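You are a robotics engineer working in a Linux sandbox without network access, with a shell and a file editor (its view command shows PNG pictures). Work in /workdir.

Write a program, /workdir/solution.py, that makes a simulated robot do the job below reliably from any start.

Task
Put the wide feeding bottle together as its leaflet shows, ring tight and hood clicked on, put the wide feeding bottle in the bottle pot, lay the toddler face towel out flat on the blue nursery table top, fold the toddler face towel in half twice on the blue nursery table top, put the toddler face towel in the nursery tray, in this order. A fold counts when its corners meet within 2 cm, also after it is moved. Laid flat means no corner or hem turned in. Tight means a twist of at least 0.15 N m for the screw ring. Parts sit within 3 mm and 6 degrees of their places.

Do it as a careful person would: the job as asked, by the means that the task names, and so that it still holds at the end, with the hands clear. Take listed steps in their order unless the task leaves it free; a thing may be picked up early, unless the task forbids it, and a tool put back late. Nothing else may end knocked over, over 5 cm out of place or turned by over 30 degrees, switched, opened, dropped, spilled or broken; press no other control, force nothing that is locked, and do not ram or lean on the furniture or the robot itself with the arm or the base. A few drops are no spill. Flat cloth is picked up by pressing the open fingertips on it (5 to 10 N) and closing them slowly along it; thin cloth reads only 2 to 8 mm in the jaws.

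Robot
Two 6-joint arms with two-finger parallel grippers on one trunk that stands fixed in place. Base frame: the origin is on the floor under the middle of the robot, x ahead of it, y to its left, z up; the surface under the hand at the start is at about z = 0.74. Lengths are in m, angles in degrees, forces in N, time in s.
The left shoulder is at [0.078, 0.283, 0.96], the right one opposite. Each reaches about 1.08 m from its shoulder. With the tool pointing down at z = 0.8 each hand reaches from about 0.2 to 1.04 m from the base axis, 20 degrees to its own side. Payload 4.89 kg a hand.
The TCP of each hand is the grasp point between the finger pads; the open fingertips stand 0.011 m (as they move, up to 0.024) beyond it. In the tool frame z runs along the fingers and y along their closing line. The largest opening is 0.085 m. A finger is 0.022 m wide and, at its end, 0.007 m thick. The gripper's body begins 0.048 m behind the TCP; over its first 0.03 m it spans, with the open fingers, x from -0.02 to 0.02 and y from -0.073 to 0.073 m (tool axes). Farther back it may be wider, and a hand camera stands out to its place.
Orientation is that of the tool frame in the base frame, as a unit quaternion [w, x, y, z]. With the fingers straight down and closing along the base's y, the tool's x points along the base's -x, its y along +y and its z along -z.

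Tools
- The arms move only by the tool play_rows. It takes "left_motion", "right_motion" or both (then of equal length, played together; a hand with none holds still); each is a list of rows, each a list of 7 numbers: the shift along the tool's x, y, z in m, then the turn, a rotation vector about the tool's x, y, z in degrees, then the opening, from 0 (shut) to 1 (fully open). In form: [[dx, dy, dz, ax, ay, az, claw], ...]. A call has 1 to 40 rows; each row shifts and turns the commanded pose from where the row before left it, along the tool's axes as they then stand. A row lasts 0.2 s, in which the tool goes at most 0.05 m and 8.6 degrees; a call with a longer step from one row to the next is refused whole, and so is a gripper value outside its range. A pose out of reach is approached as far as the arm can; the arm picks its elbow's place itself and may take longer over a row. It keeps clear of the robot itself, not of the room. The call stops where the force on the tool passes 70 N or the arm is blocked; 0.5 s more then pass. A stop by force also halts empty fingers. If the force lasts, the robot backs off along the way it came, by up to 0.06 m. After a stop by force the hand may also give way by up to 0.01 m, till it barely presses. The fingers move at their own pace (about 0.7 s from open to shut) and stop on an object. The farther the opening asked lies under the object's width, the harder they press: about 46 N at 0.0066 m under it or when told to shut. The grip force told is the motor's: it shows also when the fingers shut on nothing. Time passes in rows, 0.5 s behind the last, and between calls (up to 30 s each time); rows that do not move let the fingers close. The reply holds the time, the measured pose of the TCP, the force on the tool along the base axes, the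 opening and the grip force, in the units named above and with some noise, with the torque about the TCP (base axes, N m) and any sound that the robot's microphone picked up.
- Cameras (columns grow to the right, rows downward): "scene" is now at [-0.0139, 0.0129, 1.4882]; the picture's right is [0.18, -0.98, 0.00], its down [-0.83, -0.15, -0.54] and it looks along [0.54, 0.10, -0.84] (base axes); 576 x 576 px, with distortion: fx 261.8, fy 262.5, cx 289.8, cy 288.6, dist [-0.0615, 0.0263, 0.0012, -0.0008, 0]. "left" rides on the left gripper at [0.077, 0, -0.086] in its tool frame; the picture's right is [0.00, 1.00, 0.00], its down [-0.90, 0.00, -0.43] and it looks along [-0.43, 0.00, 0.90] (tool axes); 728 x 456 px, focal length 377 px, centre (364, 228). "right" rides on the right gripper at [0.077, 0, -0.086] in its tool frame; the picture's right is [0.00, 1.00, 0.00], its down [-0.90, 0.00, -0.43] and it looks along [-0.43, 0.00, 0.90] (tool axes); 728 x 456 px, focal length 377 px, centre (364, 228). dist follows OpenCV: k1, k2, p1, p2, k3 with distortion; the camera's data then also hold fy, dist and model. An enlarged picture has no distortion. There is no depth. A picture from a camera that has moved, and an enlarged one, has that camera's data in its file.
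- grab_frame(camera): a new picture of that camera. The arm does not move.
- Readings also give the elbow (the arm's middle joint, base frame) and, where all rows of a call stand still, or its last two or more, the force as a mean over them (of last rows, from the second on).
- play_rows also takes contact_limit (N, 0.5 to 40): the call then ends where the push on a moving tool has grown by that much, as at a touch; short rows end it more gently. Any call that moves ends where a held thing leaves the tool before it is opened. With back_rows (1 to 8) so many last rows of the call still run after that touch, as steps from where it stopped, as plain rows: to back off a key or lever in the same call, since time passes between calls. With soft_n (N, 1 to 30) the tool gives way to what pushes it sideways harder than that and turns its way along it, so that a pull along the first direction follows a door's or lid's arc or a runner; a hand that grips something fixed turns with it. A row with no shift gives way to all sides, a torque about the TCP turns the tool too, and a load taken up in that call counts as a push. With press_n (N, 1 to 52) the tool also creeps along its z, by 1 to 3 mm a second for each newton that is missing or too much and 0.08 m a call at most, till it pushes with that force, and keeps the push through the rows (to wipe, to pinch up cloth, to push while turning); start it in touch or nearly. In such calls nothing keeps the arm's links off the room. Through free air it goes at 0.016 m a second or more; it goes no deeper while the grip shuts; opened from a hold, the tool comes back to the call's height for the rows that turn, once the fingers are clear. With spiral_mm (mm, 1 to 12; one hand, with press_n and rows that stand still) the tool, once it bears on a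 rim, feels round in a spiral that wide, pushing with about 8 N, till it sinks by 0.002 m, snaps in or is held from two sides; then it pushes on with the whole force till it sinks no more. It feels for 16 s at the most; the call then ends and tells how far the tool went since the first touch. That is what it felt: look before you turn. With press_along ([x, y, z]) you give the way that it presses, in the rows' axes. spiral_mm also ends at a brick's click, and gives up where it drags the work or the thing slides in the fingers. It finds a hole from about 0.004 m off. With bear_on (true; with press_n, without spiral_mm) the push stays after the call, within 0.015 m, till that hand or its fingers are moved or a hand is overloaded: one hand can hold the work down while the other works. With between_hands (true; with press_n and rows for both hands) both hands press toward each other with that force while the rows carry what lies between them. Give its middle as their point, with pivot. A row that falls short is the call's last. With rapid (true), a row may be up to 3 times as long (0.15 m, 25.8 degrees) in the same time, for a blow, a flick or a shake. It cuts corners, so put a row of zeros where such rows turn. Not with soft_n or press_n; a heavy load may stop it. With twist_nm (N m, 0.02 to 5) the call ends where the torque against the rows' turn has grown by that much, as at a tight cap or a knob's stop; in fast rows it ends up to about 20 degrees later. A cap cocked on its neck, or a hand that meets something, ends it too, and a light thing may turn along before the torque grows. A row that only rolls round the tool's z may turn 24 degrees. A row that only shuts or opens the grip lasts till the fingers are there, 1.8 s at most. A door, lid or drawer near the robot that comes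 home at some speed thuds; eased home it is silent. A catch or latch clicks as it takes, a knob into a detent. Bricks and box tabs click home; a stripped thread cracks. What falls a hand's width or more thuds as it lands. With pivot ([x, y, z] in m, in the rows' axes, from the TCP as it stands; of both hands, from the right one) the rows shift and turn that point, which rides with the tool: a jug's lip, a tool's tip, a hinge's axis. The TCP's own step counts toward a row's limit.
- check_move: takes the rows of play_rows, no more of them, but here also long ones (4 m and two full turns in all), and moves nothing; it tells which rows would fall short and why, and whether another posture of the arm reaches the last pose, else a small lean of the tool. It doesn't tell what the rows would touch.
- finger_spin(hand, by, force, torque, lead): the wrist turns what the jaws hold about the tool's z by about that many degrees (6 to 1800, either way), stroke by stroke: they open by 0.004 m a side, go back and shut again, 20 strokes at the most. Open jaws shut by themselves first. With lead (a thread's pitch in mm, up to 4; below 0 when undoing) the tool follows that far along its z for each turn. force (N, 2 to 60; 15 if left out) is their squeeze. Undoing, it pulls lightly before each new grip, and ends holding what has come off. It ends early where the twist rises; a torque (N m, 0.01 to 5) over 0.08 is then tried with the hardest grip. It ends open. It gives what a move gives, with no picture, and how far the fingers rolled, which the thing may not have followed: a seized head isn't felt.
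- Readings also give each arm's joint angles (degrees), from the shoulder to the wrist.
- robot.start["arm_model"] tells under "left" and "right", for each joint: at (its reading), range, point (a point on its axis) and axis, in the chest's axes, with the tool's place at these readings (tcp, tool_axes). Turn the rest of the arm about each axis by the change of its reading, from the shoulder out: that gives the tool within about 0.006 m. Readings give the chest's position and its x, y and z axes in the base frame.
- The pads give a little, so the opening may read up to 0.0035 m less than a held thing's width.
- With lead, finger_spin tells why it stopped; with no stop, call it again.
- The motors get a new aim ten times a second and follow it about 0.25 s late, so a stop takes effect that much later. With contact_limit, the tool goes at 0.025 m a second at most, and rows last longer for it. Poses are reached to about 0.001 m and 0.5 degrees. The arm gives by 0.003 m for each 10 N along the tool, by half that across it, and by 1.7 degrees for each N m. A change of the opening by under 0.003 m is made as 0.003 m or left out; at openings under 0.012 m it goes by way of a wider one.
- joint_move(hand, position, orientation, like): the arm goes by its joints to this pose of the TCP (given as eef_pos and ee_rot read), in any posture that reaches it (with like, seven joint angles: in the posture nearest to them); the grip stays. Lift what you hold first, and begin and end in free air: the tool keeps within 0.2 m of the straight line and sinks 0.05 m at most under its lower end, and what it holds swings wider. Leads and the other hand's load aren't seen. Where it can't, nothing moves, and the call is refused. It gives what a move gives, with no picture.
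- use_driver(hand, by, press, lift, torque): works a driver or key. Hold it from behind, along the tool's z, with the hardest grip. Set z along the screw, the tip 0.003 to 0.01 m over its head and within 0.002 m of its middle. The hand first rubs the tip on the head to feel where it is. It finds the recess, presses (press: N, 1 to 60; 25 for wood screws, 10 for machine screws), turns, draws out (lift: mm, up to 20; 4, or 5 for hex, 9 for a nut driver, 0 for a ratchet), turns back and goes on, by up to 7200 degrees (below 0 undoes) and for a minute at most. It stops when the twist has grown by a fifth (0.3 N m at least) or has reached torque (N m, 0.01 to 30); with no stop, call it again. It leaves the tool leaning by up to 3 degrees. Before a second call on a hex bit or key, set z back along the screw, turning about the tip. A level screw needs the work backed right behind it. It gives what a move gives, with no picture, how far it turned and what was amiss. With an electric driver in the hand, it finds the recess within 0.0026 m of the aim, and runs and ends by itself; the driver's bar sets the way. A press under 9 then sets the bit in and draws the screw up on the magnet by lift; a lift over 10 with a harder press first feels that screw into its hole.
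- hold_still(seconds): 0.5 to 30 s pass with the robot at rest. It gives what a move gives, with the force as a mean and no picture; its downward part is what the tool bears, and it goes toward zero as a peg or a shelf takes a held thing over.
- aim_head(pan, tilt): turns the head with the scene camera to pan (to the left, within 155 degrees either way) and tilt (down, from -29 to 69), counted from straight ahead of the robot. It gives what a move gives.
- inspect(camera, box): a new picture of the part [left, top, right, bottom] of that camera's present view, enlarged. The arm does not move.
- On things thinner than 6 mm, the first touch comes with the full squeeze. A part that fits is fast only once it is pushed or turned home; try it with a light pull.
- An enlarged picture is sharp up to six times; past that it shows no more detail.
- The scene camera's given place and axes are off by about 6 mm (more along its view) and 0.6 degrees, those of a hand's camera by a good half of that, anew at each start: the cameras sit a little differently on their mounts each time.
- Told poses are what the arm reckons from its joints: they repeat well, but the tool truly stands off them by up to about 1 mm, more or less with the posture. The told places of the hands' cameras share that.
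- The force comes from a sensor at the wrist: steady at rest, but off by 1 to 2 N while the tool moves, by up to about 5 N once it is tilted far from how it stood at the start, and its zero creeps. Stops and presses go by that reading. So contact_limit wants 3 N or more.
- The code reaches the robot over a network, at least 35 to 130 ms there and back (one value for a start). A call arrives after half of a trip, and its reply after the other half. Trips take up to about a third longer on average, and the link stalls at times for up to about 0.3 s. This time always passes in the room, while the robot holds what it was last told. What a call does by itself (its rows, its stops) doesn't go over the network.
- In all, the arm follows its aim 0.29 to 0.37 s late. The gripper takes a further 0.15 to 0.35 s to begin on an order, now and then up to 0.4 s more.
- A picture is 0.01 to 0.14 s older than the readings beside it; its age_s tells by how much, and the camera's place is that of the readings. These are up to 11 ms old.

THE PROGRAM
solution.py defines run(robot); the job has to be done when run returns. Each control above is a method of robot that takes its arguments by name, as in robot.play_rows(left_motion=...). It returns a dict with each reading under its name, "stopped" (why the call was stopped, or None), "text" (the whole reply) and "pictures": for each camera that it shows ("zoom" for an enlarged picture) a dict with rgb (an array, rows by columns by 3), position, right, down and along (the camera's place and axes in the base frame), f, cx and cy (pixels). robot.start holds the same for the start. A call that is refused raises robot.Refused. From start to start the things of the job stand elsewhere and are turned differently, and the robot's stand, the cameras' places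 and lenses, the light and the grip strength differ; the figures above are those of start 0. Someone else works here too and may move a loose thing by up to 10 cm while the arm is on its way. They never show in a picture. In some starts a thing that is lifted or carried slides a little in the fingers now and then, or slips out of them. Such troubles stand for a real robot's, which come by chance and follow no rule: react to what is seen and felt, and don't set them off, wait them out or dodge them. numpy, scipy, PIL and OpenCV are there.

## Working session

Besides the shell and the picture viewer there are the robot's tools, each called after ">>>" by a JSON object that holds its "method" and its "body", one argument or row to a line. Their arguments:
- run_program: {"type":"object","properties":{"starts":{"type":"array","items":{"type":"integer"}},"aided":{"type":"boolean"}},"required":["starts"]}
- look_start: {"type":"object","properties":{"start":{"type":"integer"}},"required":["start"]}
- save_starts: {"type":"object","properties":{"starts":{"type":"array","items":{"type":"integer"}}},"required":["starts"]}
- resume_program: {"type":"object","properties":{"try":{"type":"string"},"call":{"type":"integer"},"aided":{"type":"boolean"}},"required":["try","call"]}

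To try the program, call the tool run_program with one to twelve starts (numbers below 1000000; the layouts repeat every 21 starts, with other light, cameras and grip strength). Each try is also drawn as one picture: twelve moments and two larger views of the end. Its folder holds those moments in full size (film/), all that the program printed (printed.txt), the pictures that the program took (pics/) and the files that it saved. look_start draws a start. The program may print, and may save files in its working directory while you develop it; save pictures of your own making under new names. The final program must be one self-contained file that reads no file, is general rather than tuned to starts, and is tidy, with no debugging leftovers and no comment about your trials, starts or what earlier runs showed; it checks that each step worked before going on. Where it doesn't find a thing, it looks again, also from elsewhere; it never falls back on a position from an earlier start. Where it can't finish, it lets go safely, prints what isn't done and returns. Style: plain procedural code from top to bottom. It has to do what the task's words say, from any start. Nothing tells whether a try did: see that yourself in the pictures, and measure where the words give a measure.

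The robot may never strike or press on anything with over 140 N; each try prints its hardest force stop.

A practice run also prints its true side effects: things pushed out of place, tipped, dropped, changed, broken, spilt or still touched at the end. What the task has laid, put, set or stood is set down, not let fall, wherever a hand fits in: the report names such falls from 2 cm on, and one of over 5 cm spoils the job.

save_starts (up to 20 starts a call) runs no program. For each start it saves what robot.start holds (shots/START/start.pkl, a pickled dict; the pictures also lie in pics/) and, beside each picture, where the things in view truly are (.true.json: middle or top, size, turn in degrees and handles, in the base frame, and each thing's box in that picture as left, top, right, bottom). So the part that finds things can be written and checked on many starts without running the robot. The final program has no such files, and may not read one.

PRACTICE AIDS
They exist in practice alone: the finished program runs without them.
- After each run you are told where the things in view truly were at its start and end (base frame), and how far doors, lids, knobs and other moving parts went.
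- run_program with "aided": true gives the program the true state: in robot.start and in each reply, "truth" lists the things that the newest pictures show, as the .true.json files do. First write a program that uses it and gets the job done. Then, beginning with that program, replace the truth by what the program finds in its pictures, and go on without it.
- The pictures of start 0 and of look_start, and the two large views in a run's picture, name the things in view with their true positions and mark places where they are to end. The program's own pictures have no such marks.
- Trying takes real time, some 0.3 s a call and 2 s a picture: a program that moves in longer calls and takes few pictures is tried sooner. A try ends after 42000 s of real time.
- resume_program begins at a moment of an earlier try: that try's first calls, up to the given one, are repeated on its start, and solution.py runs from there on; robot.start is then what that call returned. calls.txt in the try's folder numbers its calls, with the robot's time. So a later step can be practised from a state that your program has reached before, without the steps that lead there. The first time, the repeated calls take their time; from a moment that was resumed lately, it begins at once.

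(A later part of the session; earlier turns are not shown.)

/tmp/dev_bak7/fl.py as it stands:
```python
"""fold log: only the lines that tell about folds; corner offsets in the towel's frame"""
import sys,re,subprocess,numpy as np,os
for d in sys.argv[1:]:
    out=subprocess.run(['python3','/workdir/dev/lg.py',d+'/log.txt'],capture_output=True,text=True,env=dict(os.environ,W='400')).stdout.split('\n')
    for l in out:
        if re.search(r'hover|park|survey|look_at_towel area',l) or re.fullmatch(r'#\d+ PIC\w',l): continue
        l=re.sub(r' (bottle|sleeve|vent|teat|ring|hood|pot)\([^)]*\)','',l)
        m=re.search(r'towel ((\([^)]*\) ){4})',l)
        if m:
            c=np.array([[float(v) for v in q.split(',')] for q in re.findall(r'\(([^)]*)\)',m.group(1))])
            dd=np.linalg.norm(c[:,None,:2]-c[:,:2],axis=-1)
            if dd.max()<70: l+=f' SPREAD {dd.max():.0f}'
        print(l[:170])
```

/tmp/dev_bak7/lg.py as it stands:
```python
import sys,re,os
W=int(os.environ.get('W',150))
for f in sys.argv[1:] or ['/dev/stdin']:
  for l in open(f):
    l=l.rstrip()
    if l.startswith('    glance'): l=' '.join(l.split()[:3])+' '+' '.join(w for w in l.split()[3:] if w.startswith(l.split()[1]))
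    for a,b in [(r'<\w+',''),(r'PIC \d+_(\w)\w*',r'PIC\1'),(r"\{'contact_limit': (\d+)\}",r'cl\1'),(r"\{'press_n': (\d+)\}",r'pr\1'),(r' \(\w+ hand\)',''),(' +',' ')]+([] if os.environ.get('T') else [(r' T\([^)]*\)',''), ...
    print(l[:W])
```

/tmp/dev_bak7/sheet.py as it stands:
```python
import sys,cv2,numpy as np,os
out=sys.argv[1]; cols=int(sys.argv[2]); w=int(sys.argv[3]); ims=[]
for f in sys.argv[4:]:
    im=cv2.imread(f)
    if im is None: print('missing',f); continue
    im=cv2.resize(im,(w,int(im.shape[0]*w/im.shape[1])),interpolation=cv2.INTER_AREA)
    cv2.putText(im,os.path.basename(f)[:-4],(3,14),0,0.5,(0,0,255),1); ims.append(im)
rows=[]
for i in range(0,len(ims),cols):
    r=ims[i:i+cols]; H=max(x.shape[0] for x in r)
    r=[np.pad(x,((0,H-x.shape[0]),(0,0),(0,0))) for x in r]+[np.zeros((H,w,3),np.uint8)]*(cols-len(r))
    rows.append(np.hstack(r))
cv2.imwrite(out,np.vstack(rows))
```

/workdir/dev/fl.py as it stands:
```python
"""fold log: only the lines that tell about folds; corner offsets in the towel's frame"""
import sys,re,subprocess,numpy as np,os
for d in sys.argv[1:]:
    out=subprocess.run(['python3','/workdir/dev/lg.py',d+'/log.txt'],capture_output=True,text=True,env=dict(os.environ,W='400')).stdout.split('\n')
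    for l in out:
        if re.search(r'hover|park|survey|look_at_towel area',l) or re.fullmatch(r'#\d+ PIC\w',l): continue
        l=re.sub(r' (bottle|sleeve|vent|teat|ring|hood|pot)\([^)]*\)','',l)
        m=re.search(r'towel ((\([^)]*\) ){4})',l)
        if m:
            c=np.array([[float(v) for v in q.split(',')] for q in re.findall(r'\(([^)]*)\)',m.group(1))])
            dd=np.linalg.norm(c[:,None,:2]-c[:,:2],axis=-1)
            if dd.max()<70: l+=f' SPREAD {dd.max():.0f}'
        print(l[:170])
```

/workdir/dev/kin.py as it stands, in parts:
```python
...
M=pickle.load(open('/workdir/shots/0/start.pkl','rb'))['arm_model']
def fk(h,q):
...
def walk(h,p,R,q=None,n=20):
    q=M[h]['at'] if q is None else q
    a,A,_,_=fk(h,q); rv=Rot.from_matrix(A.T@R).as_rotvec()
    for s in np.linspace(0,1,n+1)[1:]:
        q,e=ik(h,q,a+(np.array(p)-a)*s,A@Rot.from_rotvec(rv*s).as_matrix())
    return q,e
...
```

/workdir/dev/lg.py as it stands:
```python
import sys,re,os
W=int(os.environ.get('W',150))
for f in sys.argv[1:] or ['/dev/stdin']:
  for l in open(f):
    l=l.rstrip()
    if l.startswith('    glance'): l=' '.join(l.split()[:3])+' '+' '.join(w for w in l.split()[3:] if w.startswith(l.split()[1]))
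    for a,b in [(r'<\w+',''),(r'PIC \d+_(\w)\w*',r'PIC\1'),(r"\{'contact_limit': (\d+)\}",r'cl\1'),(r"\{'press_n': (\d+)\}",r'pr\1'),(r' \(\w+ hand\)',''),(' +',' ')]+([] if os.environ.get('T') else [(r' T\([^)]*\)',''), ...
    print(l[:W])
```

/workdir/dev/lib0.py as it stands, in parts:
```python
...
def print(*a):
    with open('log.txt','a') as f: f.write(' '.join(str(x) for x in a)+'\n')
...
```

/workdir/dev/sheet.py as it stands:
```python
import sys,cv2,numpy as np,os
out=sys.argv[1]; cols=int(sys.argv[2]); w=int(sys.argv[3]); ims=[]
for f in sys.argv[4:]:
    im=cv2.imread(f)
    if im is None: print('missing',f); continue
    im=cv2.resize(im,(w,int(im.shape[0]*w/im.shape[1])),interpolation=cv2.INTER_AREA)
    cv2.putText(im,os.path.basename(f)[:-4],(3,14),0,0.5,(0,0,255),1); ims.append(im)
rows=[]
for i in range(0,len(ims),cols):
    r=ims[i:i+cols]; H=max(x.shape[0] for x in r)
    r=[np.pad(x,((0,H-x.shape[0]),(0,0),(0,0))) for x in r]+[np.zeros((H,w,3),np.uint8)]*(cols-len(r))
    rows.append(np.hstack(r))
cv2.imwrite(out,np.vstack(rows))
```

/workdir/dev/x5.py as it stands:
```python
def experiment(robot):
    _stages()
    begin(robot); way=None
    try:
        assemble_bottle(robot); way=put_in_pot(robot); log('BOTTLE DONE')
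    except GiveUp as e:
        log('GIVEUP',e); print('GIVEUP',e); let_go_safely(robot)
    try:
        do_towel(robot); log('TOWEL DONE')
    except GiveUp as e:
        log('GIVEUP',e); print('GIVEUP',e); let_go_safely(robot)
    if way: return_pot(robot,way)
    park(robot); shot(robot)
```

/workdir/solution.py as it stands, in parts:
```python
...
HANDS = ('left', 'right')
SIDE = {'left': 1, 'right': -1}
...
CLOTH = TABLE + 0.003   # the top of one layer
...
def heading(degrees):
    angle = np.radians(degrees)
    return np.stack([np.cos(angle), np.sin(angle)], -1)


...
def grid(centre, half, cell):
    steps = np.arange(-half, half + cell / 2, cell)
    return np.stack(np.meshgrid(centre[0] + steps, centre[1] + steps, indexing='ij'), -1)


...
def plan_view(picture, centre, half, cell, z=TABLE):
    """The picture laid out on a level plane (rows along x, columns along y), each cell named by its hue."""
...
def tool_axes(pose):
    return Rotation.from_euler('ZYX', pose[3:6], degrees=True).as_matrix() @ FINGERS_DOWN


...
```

View /tmp/a.png

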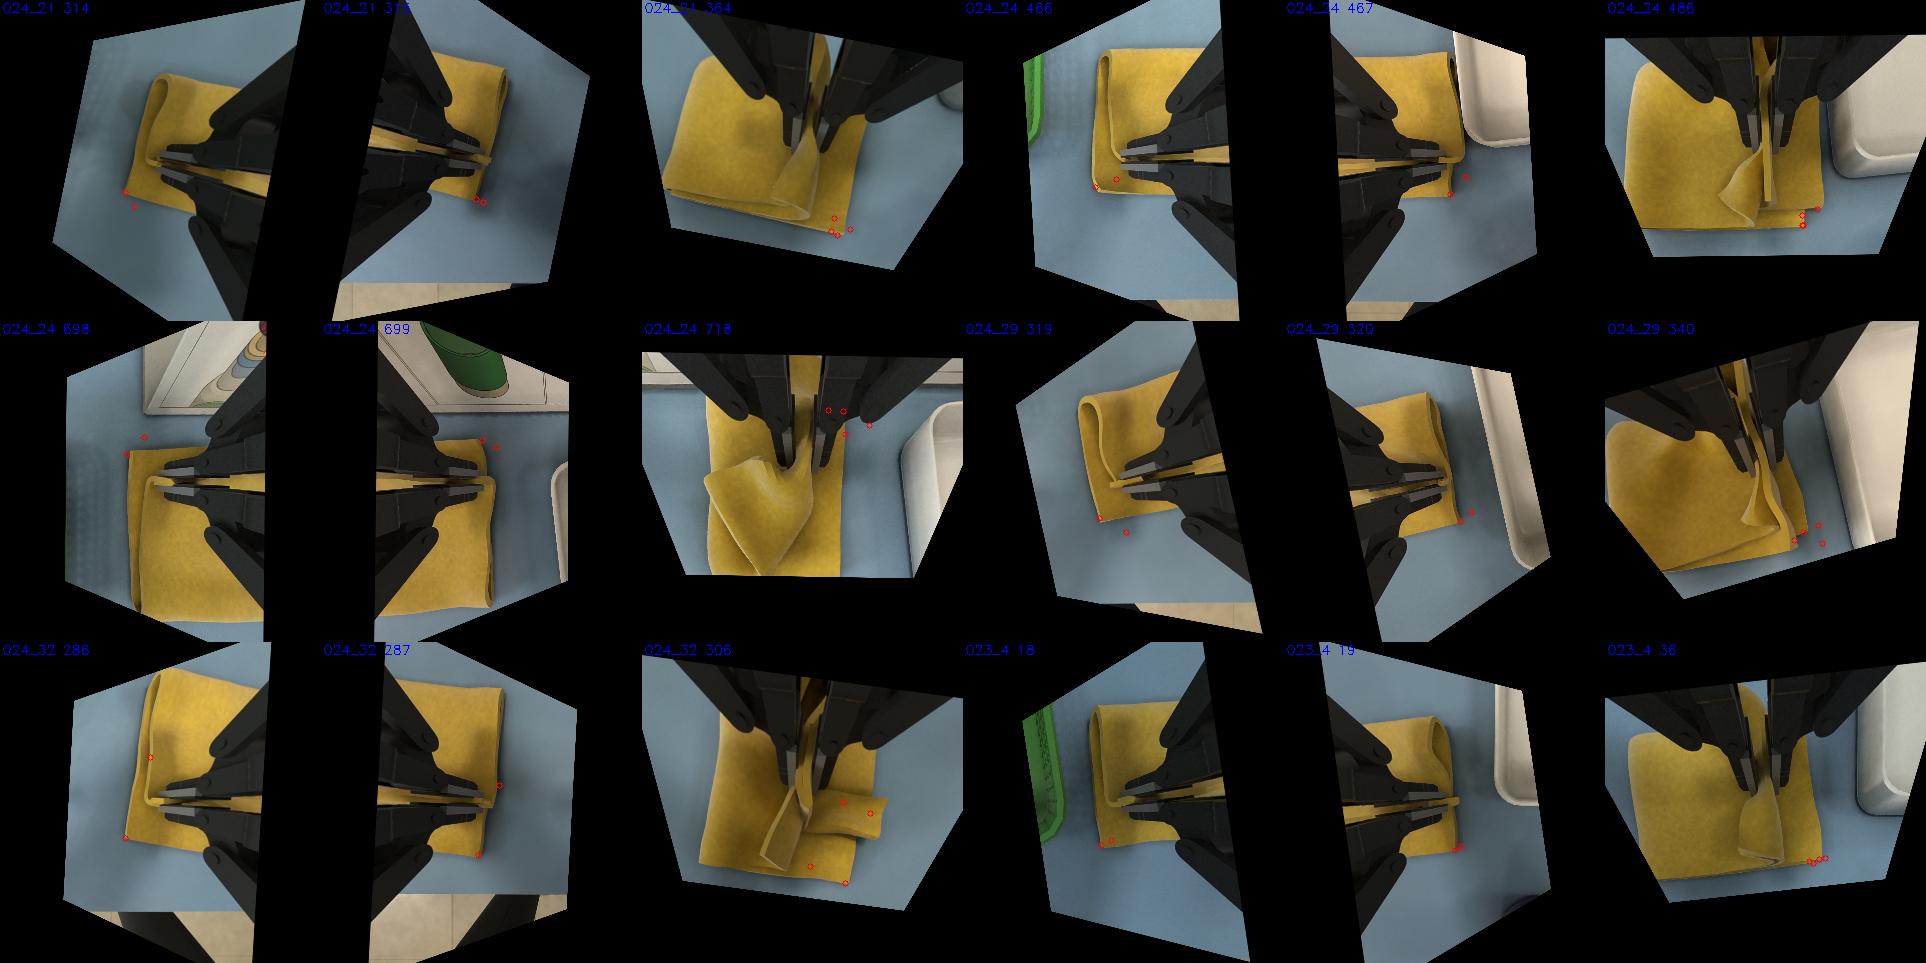

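```bash
cd /workdir; cat > dev/cr2.py <<'E'
import sys,pickle,glob,numpy as np,cv2
exec(open('/workdir/solution.py').read().split('# ================= dev')[0])
num=lambda g:int(g.split('/')[-1].split('_')[0])
def load(f,z):
    p,tr,st=pickle.load(open(f,'rb')); hand='left' if '_l_' in f else 'right'
    pic=dict(p,position=p['position']+tool_axes(st['AIM'][hand])@st['shift'][hand]); t=np.array(st['R'][hand+'_eef_pos'])
    v=plan_view(pic,t[:2],.17,.001,z if z>.5 else t[2]+z); return v,t,st['AIM'][hand],hand
def corners(d,n,after=True):
    fs=sorted(glob.glob(d+'/*_s_*.pkl'),key=num); f=[g for g in fs if num(g)>n][0] if after else [g for g in fs if num(g)<n][-1]
    return np.array([q for q in pickle.load(open(f,'rb'))[1] if 'own_corners' in q][0]['own_corners'])
for f in sorted(glob.glob('runs/02[2-4]*/*_shot_let_go.pkl')):
    d=f.rsplit('/',1)[0]; n=num(f); v,t,aim,hand=load(f,CLOTH)
    if n==53: continue
    before=corners(d,n,False); end=corners(d,n)
    g=[g for g in sorted(glob.glob(d+f'/*_{hand[0]}_shot_pinch.pkl'),key=num) if num(g)<n][-1]
    v0,t0,aim0,_=load(g,-0.021); c0=corners(d,num(g),False)
    way=heading(aim[3]+90); way*=np.sign(way@(t-t0)[:2]); out=-heading(aim[3])
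    two=len(glob.glob(d+f'/{n+1:03d}_r_shot_let*')+glob.glob(d+f'/{n-1:03d}_l_shot_let*'))>0
    pts=grid(t[:2],.17,.001)[cv2.morphologyEx(v['cloth'].astype(np.uint8),cv2.MORPH_OPEN,np.ones((3,3),np.uint8))>0]
    a,o=(pts-t[:2])@way,(pts-t[:2])@out
    if two:
        mv=np.argmin(np.linalg.norm(c0[:,:2]-t0[:2],axis=1)); sy=min([k for k in range(4) if k!=mv],key=lambda k:np.linalg.norm(before[k,:2]-t[:2]))
        p0=grid(t0[:2],.17,.001)[v0['cloth']]; a0,o0=(p0-t0[:2])@way,(p0-t0[:2])@out
        ins=np.sort(o0[np.abs(a0)<.006])[-10]
        side=np.sort(o[a>.02])[-30]; band=(o>side-.035)&(o<side-.005)
        front=np.sort(a[band])[-30]; back=np.sort(a[band])[30]
        print(d[5:],hand[0],'inset true %.0f seen %.0f final %.0f | side true %.0f seen %.0f | front true %.0f seen %.0f | d %.0f err %.0f lands %.0f staymove %.0f'%tuple(1000*np.array([(c0[mv]-t0)[:2]@out,ins,(end[mv]-t)[:2]@out,(before[sy]-t)[:2]@out,side,(before[sy]-t)[:2]@way,front,front-back,(end[mv]-end[sy])[:2]@way,(end[mv]-t)[:2]@way,(end[sy]-before[sy])[:2]@way])))
    else:
        side=np.sort(o)[-30]; band=(o>side-.05)&(o<side-.015)
        front=np.sort(a[band])[-30]; back=np.sort(a[band])[30]; k=np.argsort(end[:,2])
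        print(d[5:],'B front %.0f back %.0f d %.0f'%(front*1000,back*1000,(front-back)*1000),'along',np.round(((end[k]-t)[:,:2]@way-front)*1000),'out',np.round(((end[k]-t)[:,:2]@out-side)*1000),'z',np.round(end[k,2]*1000-740))
E
python3 dev/cr2.py
```

```text
022_start4 l inset true 16 seen 26 final 17 | side true 27 seen 28 | front true 50 seen 49 | d 138 err -3 lands 47 staymove 0
022_start4 r inset true 14 seen 23 final 21 | side true 11 seen 13 | front true 55 seen 55 | d 135 err -7 lands 48 staymove 0
022_start4 B front 29 back -128 d 157 along [-9.  1. 28. 12.] out [ -1.  -6. -13. -11.] z [ 3.  6.  8. 26.]
023_start4 l inset true 15 seen 28 final 17 | side true 27 seen 26 | front true 41 seen 41 | d 138 err -3 lands 37 staymove -1
023_start4 r inset true 10 seen 21 final 10 | side true 4 seen 6 | front true 49 seen 48 | d 134 err -3 lands 47 staymove 1
023_start4 B front 50 back -126 d 176 along [ -9.  -3.   3. -13.] out [-1. -4. -5. -3.] z [ 3.  7. 15. 27.]
024_start21 l inset true 13 seen 21 final 16 | side true 27 seen 26 | front true 38 seen 41 | d 125 err 12 lands 50 staymove 0
024_start21 r inset true 17 seen 16 final 10 | side true 1 seen 2 | front true 40 seen 38 | d 132 err 2 lands 42 staymove -0
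024_start21 B front 53 back -131 d 184 along [-10.  -4.   8. -10.] out [  0.   3.  -5. -13.] z [ 3. 14. 19. 27.]
024_start24 l inset true 7 seen 24 final 8 | side true 29 seen 26 | front true 27 seen 31 | d 139 err -7 lands 19 staymove -1
024_start24 r inset true 11 seen 23 final 21 | side true 4 seen 3 | front true 36 seen 35 | d 140 err -16 lands 19 staymove -1
024_start24 B front 56 back -138 d 194 along [-18.  -4. -19. -19.] out [ -2. -18. -12.  -2.] z [ 3. 11. 19. 23.]
024_start24 l inset true 15 seen 22 final 16 | side true 32 seen 28 | front true 27 seen 31 | d 167 err 17 lands 43 staymove -1
024_start24 r inset true 15 seen 19 final 15 | side true 1 seen 1 | front true 37 seen 40 | d 164 err -7 lands 33 staymove 3
024_start24 B front 38 back -91 d 129 along [-13.  28.   2.   4.] out [-166. -152. -165. -143.] z [ 3.  5.  6. 51.]
024_start29 l inset true 8 seen 20 final 7 | side true 33 seen 29 | front true 31 seen 34 | d 123 err 19 lands 51 staymove 0
024_start29 r inset true 8 seen 17 final 20 | side true 7 seen 5 | front true 42 seen 43 | d 133 err -6 lands 36 staymove 1
024_start29 B front 29 back -135 d 164 along [ -6. -17.   9.  10.] out [-11.  -6.   5. -14.] z [ 3.  3. 14. 22.]
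024_start32 l inset true 15 seen 21 final 12 | side true 33 seen 31 | front true 38 seen 40 | d 171 err -82 lands -44 staymove 0
024_start32 r inset true 17 seen 20 final 18 | side true 0 seen 3 | front true 54 seen 52 | d 165 err -71 lands -17 staymove 0
024_start32 B front 65 back -92 d 157 along [-11. -48.   5. -23.] out [  0. -12. -72. -80.] z [ 5. 16. 17. 24.]
```

```bash
cd /workdir
cat dev/lay.py | head -30; python3 - <<'E'
import sys; sys.path.insert(0,'dev')
import kin,numpy as np
exec(open('solution.py').read().split('# ================= dev')[0])
def ok(h,path):
    q=kin.M[h]['at']; worst=0
    for p in path:
        q,e=kin.walk(h,p[:3],tool_axes([*p,0]),q,n=6); worst=max(worst,e)
    return worst,q
for h in HANDS:
  s=SIDE[h]
  for x in (.45,.55,.62):
    for y in (-.1,0,.15):
      out=[]
      for z,t in ((1.28,0),(1.33,-30),(1.36,-45)):
        e,q=ok(h,[(x,y,1.1,-75*s,0),(x,y,z,-75*s,t)]); out.append('%s%4.0f'%('  ' if e<1e-3 else 'X ',q[6]))
      for yw in (90,70):
        a=tool_axes([0,0,0,-yw*s,-75,0])[:,2]; P=np.array([x,y,.93])
        e,q=ok(h,[(x,y+.2*s,1.15,-90*s,0),(*(P-.17*a),-yw*s,-75),(*P,-yw*s,-75)]); pts=kin.fk(h,q)[2]; out.append(('  ' if e<1e-3 else 'X ')+str(np.round(q[3:]).astype(int))+' w'+str(np.round(pts[4:6,2],2)))
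      print(h[0],x,y,*out)
E
```

```text
"""true layouts as PLACE/SCENE, and a drawing of them"""
import sys,numpy as np,cv2
sys.path.insert(0,'/workdir/dev'); import data
G={}
for f in 's1_head s2_vision s3_move s4_bottle s5a_cloth s5b_towel s5c_fold'.split(): exec(open(f'/workdir/dev/{f}.py').read(),G)
def load(sid):
    T=data.all_truth(sid); P=G['PLACE']; P.clear(); S=G['SCENE']
    top=T['blue nursery table top']['top']; S['edge']=np.array([top[0]-.365,0,0])
    for n,k in(('nursery tray','tray'),('small towel basket','basket'),('bottle pot','pot')): P[k]=np.r_[T[n]['centre'][:2],T[n]['yaw']]
    l=T.get('bottle leaflet') or dict(centre=[top[0]+0.2,top[1]],yaw=-90); y=l['yaw']+90
    P['leaflet']=np.r_[l['centre'][:2]-0.0965*G['heading'](y),y]
    S['middle']=(P['tray'][:2]+P['basket'][:2])/2-(.04,0)
def px(p): p=np.asarray(p); return np.int32(np.stack([(0.7-p[...,1])*250,(1.0-p[...,0])*250],-1))
def draw(sid):
    load(sid); P=G['PLACE']; im=np.full((215,350,3),255,np.uint8); box=np.array([[-1,-1],[1,-1],[1,1],[-1,1]]); e=G['SCENE']['edge'][0]
    cv2.fillPoly(im,[px([[e,.7],[e,-.7],[1,-.7],[1,.7]])],(240,220,200))
    for k,c in(('tray',(120,120,120)),('basket',(0,150,0)),('leaflet',(0,0,0))): cv2.polylines(im,[px(P[k][:2]+G['turned'](box*G['OBLONG'][k][:2],P[k][2]))],1,c,2)
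    cv2.circle(im,tuple(map(int,px(P['pot'][:2]))),10,(150,0,150),-1); cv2.putText(im,f'{sid} e{e:.2f}',(2,14),0,.5,(0,0,0),1)
    return im
def sheet(ims,cols,out):
    ims=ims+[np.zeros_like(ims[0])]*(-len(ims)%cols); cv2.imwrite(out,np.vstack([np.hstack(ims[i:i+cols]) for i in range(0,len(ims),cols)]))
if __name__=='__main__':
    ims=[]
    for s in range(21):
        im=draw(s); m,y,r,_=G['towel_place'](.265,.332); box=np.array([[-1,-1],[1,-1],[1,1],[-1,1]])
        cv2.polylines(im,[px(m+G['turned'](box*[.1325,.166],y))],1,(0,160,220),1); cv2.putText(im,f'{r*1000:.0f}',(300,14),0,.5,(0,0,0),1); ims.append(im)
    sheet(ims,5,'/tmp/a.png')
l 0.45 -0.1    -34    -37    -35   [121 213  25 -35] w[0.91 0.91]   [125 236  48 -14] w[0.9 0.9]
l 0.45 0    -41    -47    -47   [134 190  17 -63] w[0.95 0.95]   [137 238  35 -23] w[0.9 0.9]
l 0.45 0.15    -57    -69    -76   [ 135  101   21 -135] w[1.06 1.06]   [154 189  15 -75] w[0.97 0.97]
l 0.55 -0.1 X  -39    -42    -40   [107 198  22 -41] w[0.92 0.92]   [112 225  43 -17] w[0.9 0.9]
l 0.55 0    -46    -52    -51   [119 175  16 -68] w[0.96 0.96]   [123 225  32 -25] w[0.91 0.91]
l 0.55 0.15    -60    -70    -74   [ 121  104   19 -128] w[1.05 1.05]   [137 194  17 -61] w[0.95 0.95]
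l 0.62 -0.1 X  -14    -45    -43   [ 97 188  21 -44] w[0.92 0.92]   [102 217  41 -18] w[0.9 0.9]
l 0.62 0    -49    -54    -53   [108 166  16 -70] w[0.96 0.96]   [112 216  31 -26] w[0.91 0.91]
l 0.62 0.15    -62    -70    -74   [ 110  104   18 -125] w[1.05 1.05]   [125 193  18 -56] w[0.94 0.94]
r 0.45 -0.1    -51    -61    -65   [ 138  125   17 -116] w[1.03 1.03]   [148 222  20 -47] w[0.93 0.93]
r 0.45 0    -41    -47    -47   [134 190  17 -63] w[0.95 0.95]   [137 238  35 -23] w[0.9 0.9]
r 0.45 0.15    -31    -33    -31   [114 215  29 -28] w[0.91 0.91]   [118 233  53 -11] w[0.9 0.9]
r 0.55 -0.1    -55    -63    -66   [ 123  126   16 -111] w[1.03 1.03]   [132 212  21 -44] w[0.92 0.92]
r 0.55 0    -46    -52    -51   [119 175  16 -68] w[0.96 0.96]   [123 225  32 -25] w[0.91 0.91]
r 0.55 0.15 X  -38    -38    -36   [101 202  26 -33] w[0.91 0.91]   [106 223  48 -14] w[0.9 0.9]
r 0.62 -0.1    -57    -65    -66   [ 112  124   16 -108] w[1.02 1.02]   [121 206  22 -42] w[0.92 0.92]
r 0.62 0    -49    -54    -53   [108 166  16 -70] w[0.96 0.96]   [112 216  31 -26] w[0.91 0.91]
r 0.62 0.15 X  -24    -41    -39   [ 90 193  24 -37] w[0.92 0.92]   [ 96 216  45 -15] w[0.9 0.9]
```

```bash
cd /workdir; python3 dev/fl.py runs/024_start24 | sed -n '/^#488 /,/put_in_tray =>/p;/^#490 /,/put_in_tray =>/p' | uniq | grep -v pinch:111[04] | head -20; cd runs; python3 ../dev/sheet.py /tmp/a.png 4 420 024_start24/490_s*.jpg $(ls 024_start24/*_s_pinch_grip_folded.jpg | head -1) $(ls 024_start24/*_r_shot_pinch.jpg | sed -n 2p) 024_start24/506_s*.jpg 024_start21/383_s*.jpg 024_start29/359_s*.jpg 024_start32/328_r*.jpg 024_start29/361_r*.jpg
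```

```text
(no output)
```

View /tmp/a.png

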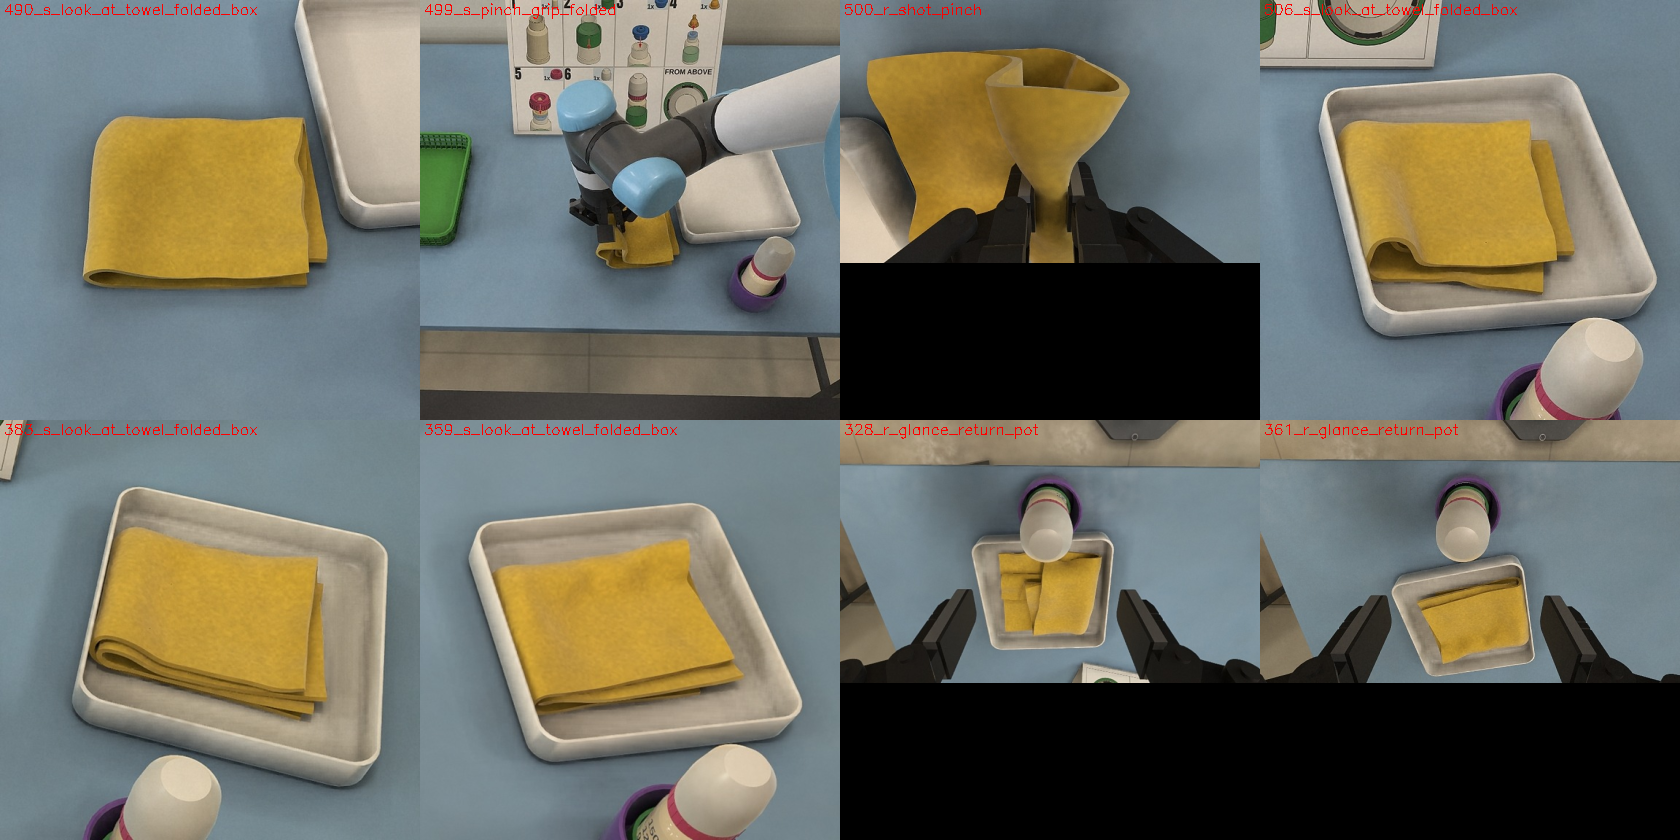

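```bash
cd /workdir; ls; ls dev; wc -l dev/s*.py dev/dbg.py dev/x5.py dev/e4.py; cat dev/b.sh
```

```text
__pycache__
dev
pics
runs
shots
solution.py
start0
summ.py
b.sh
cls.py
cr.py
cr2.py
data.py
dbg.py
e1.py
e2.py
e3.py
e4.py
fl.py
ids.py
kin.py
lay.py
lg.py
lib0.py
mk.sh
mock.py
old_s5c.py
r4.py
rs.py
s1_head.py
s2_vision.py
s3_move.py
s4_bottle.py
s5a_cloth.py
s5b_towel.py
s5c_fold.py
s9_run.py
sheet.py
slide.py
tseq.sh
tsheet.sh
tv.py
x1.py
x2.py
x3.py
x4.py
x5.py
    79 dev/s1_head.py
   174 dev/s2_vision.py
   236 dev/s3_move.py
   473 dev/s4_bottle.py
    82 dev/s5a_cloth.py
   273 dev/s5b_towel.py
   141 dev/s5c_fold.py
    37 dev/s9_run.py
    13 dev/sheet.py
     9 dev/slide.py
    79 dev/dbg.py
    13 dev/x5.py
   321 dev/e4.py
  1930 total
#!/bin/bash
cd /workdir; dev/mk.sh dev/s1_head.py dev/s2_vision.py dev/s3_move.py dev/s4_bottle.py dev/s5a_cloth.py dev/s5b_towel.py dev/s5c_fold.py dev/s9_run.py "$@"
```

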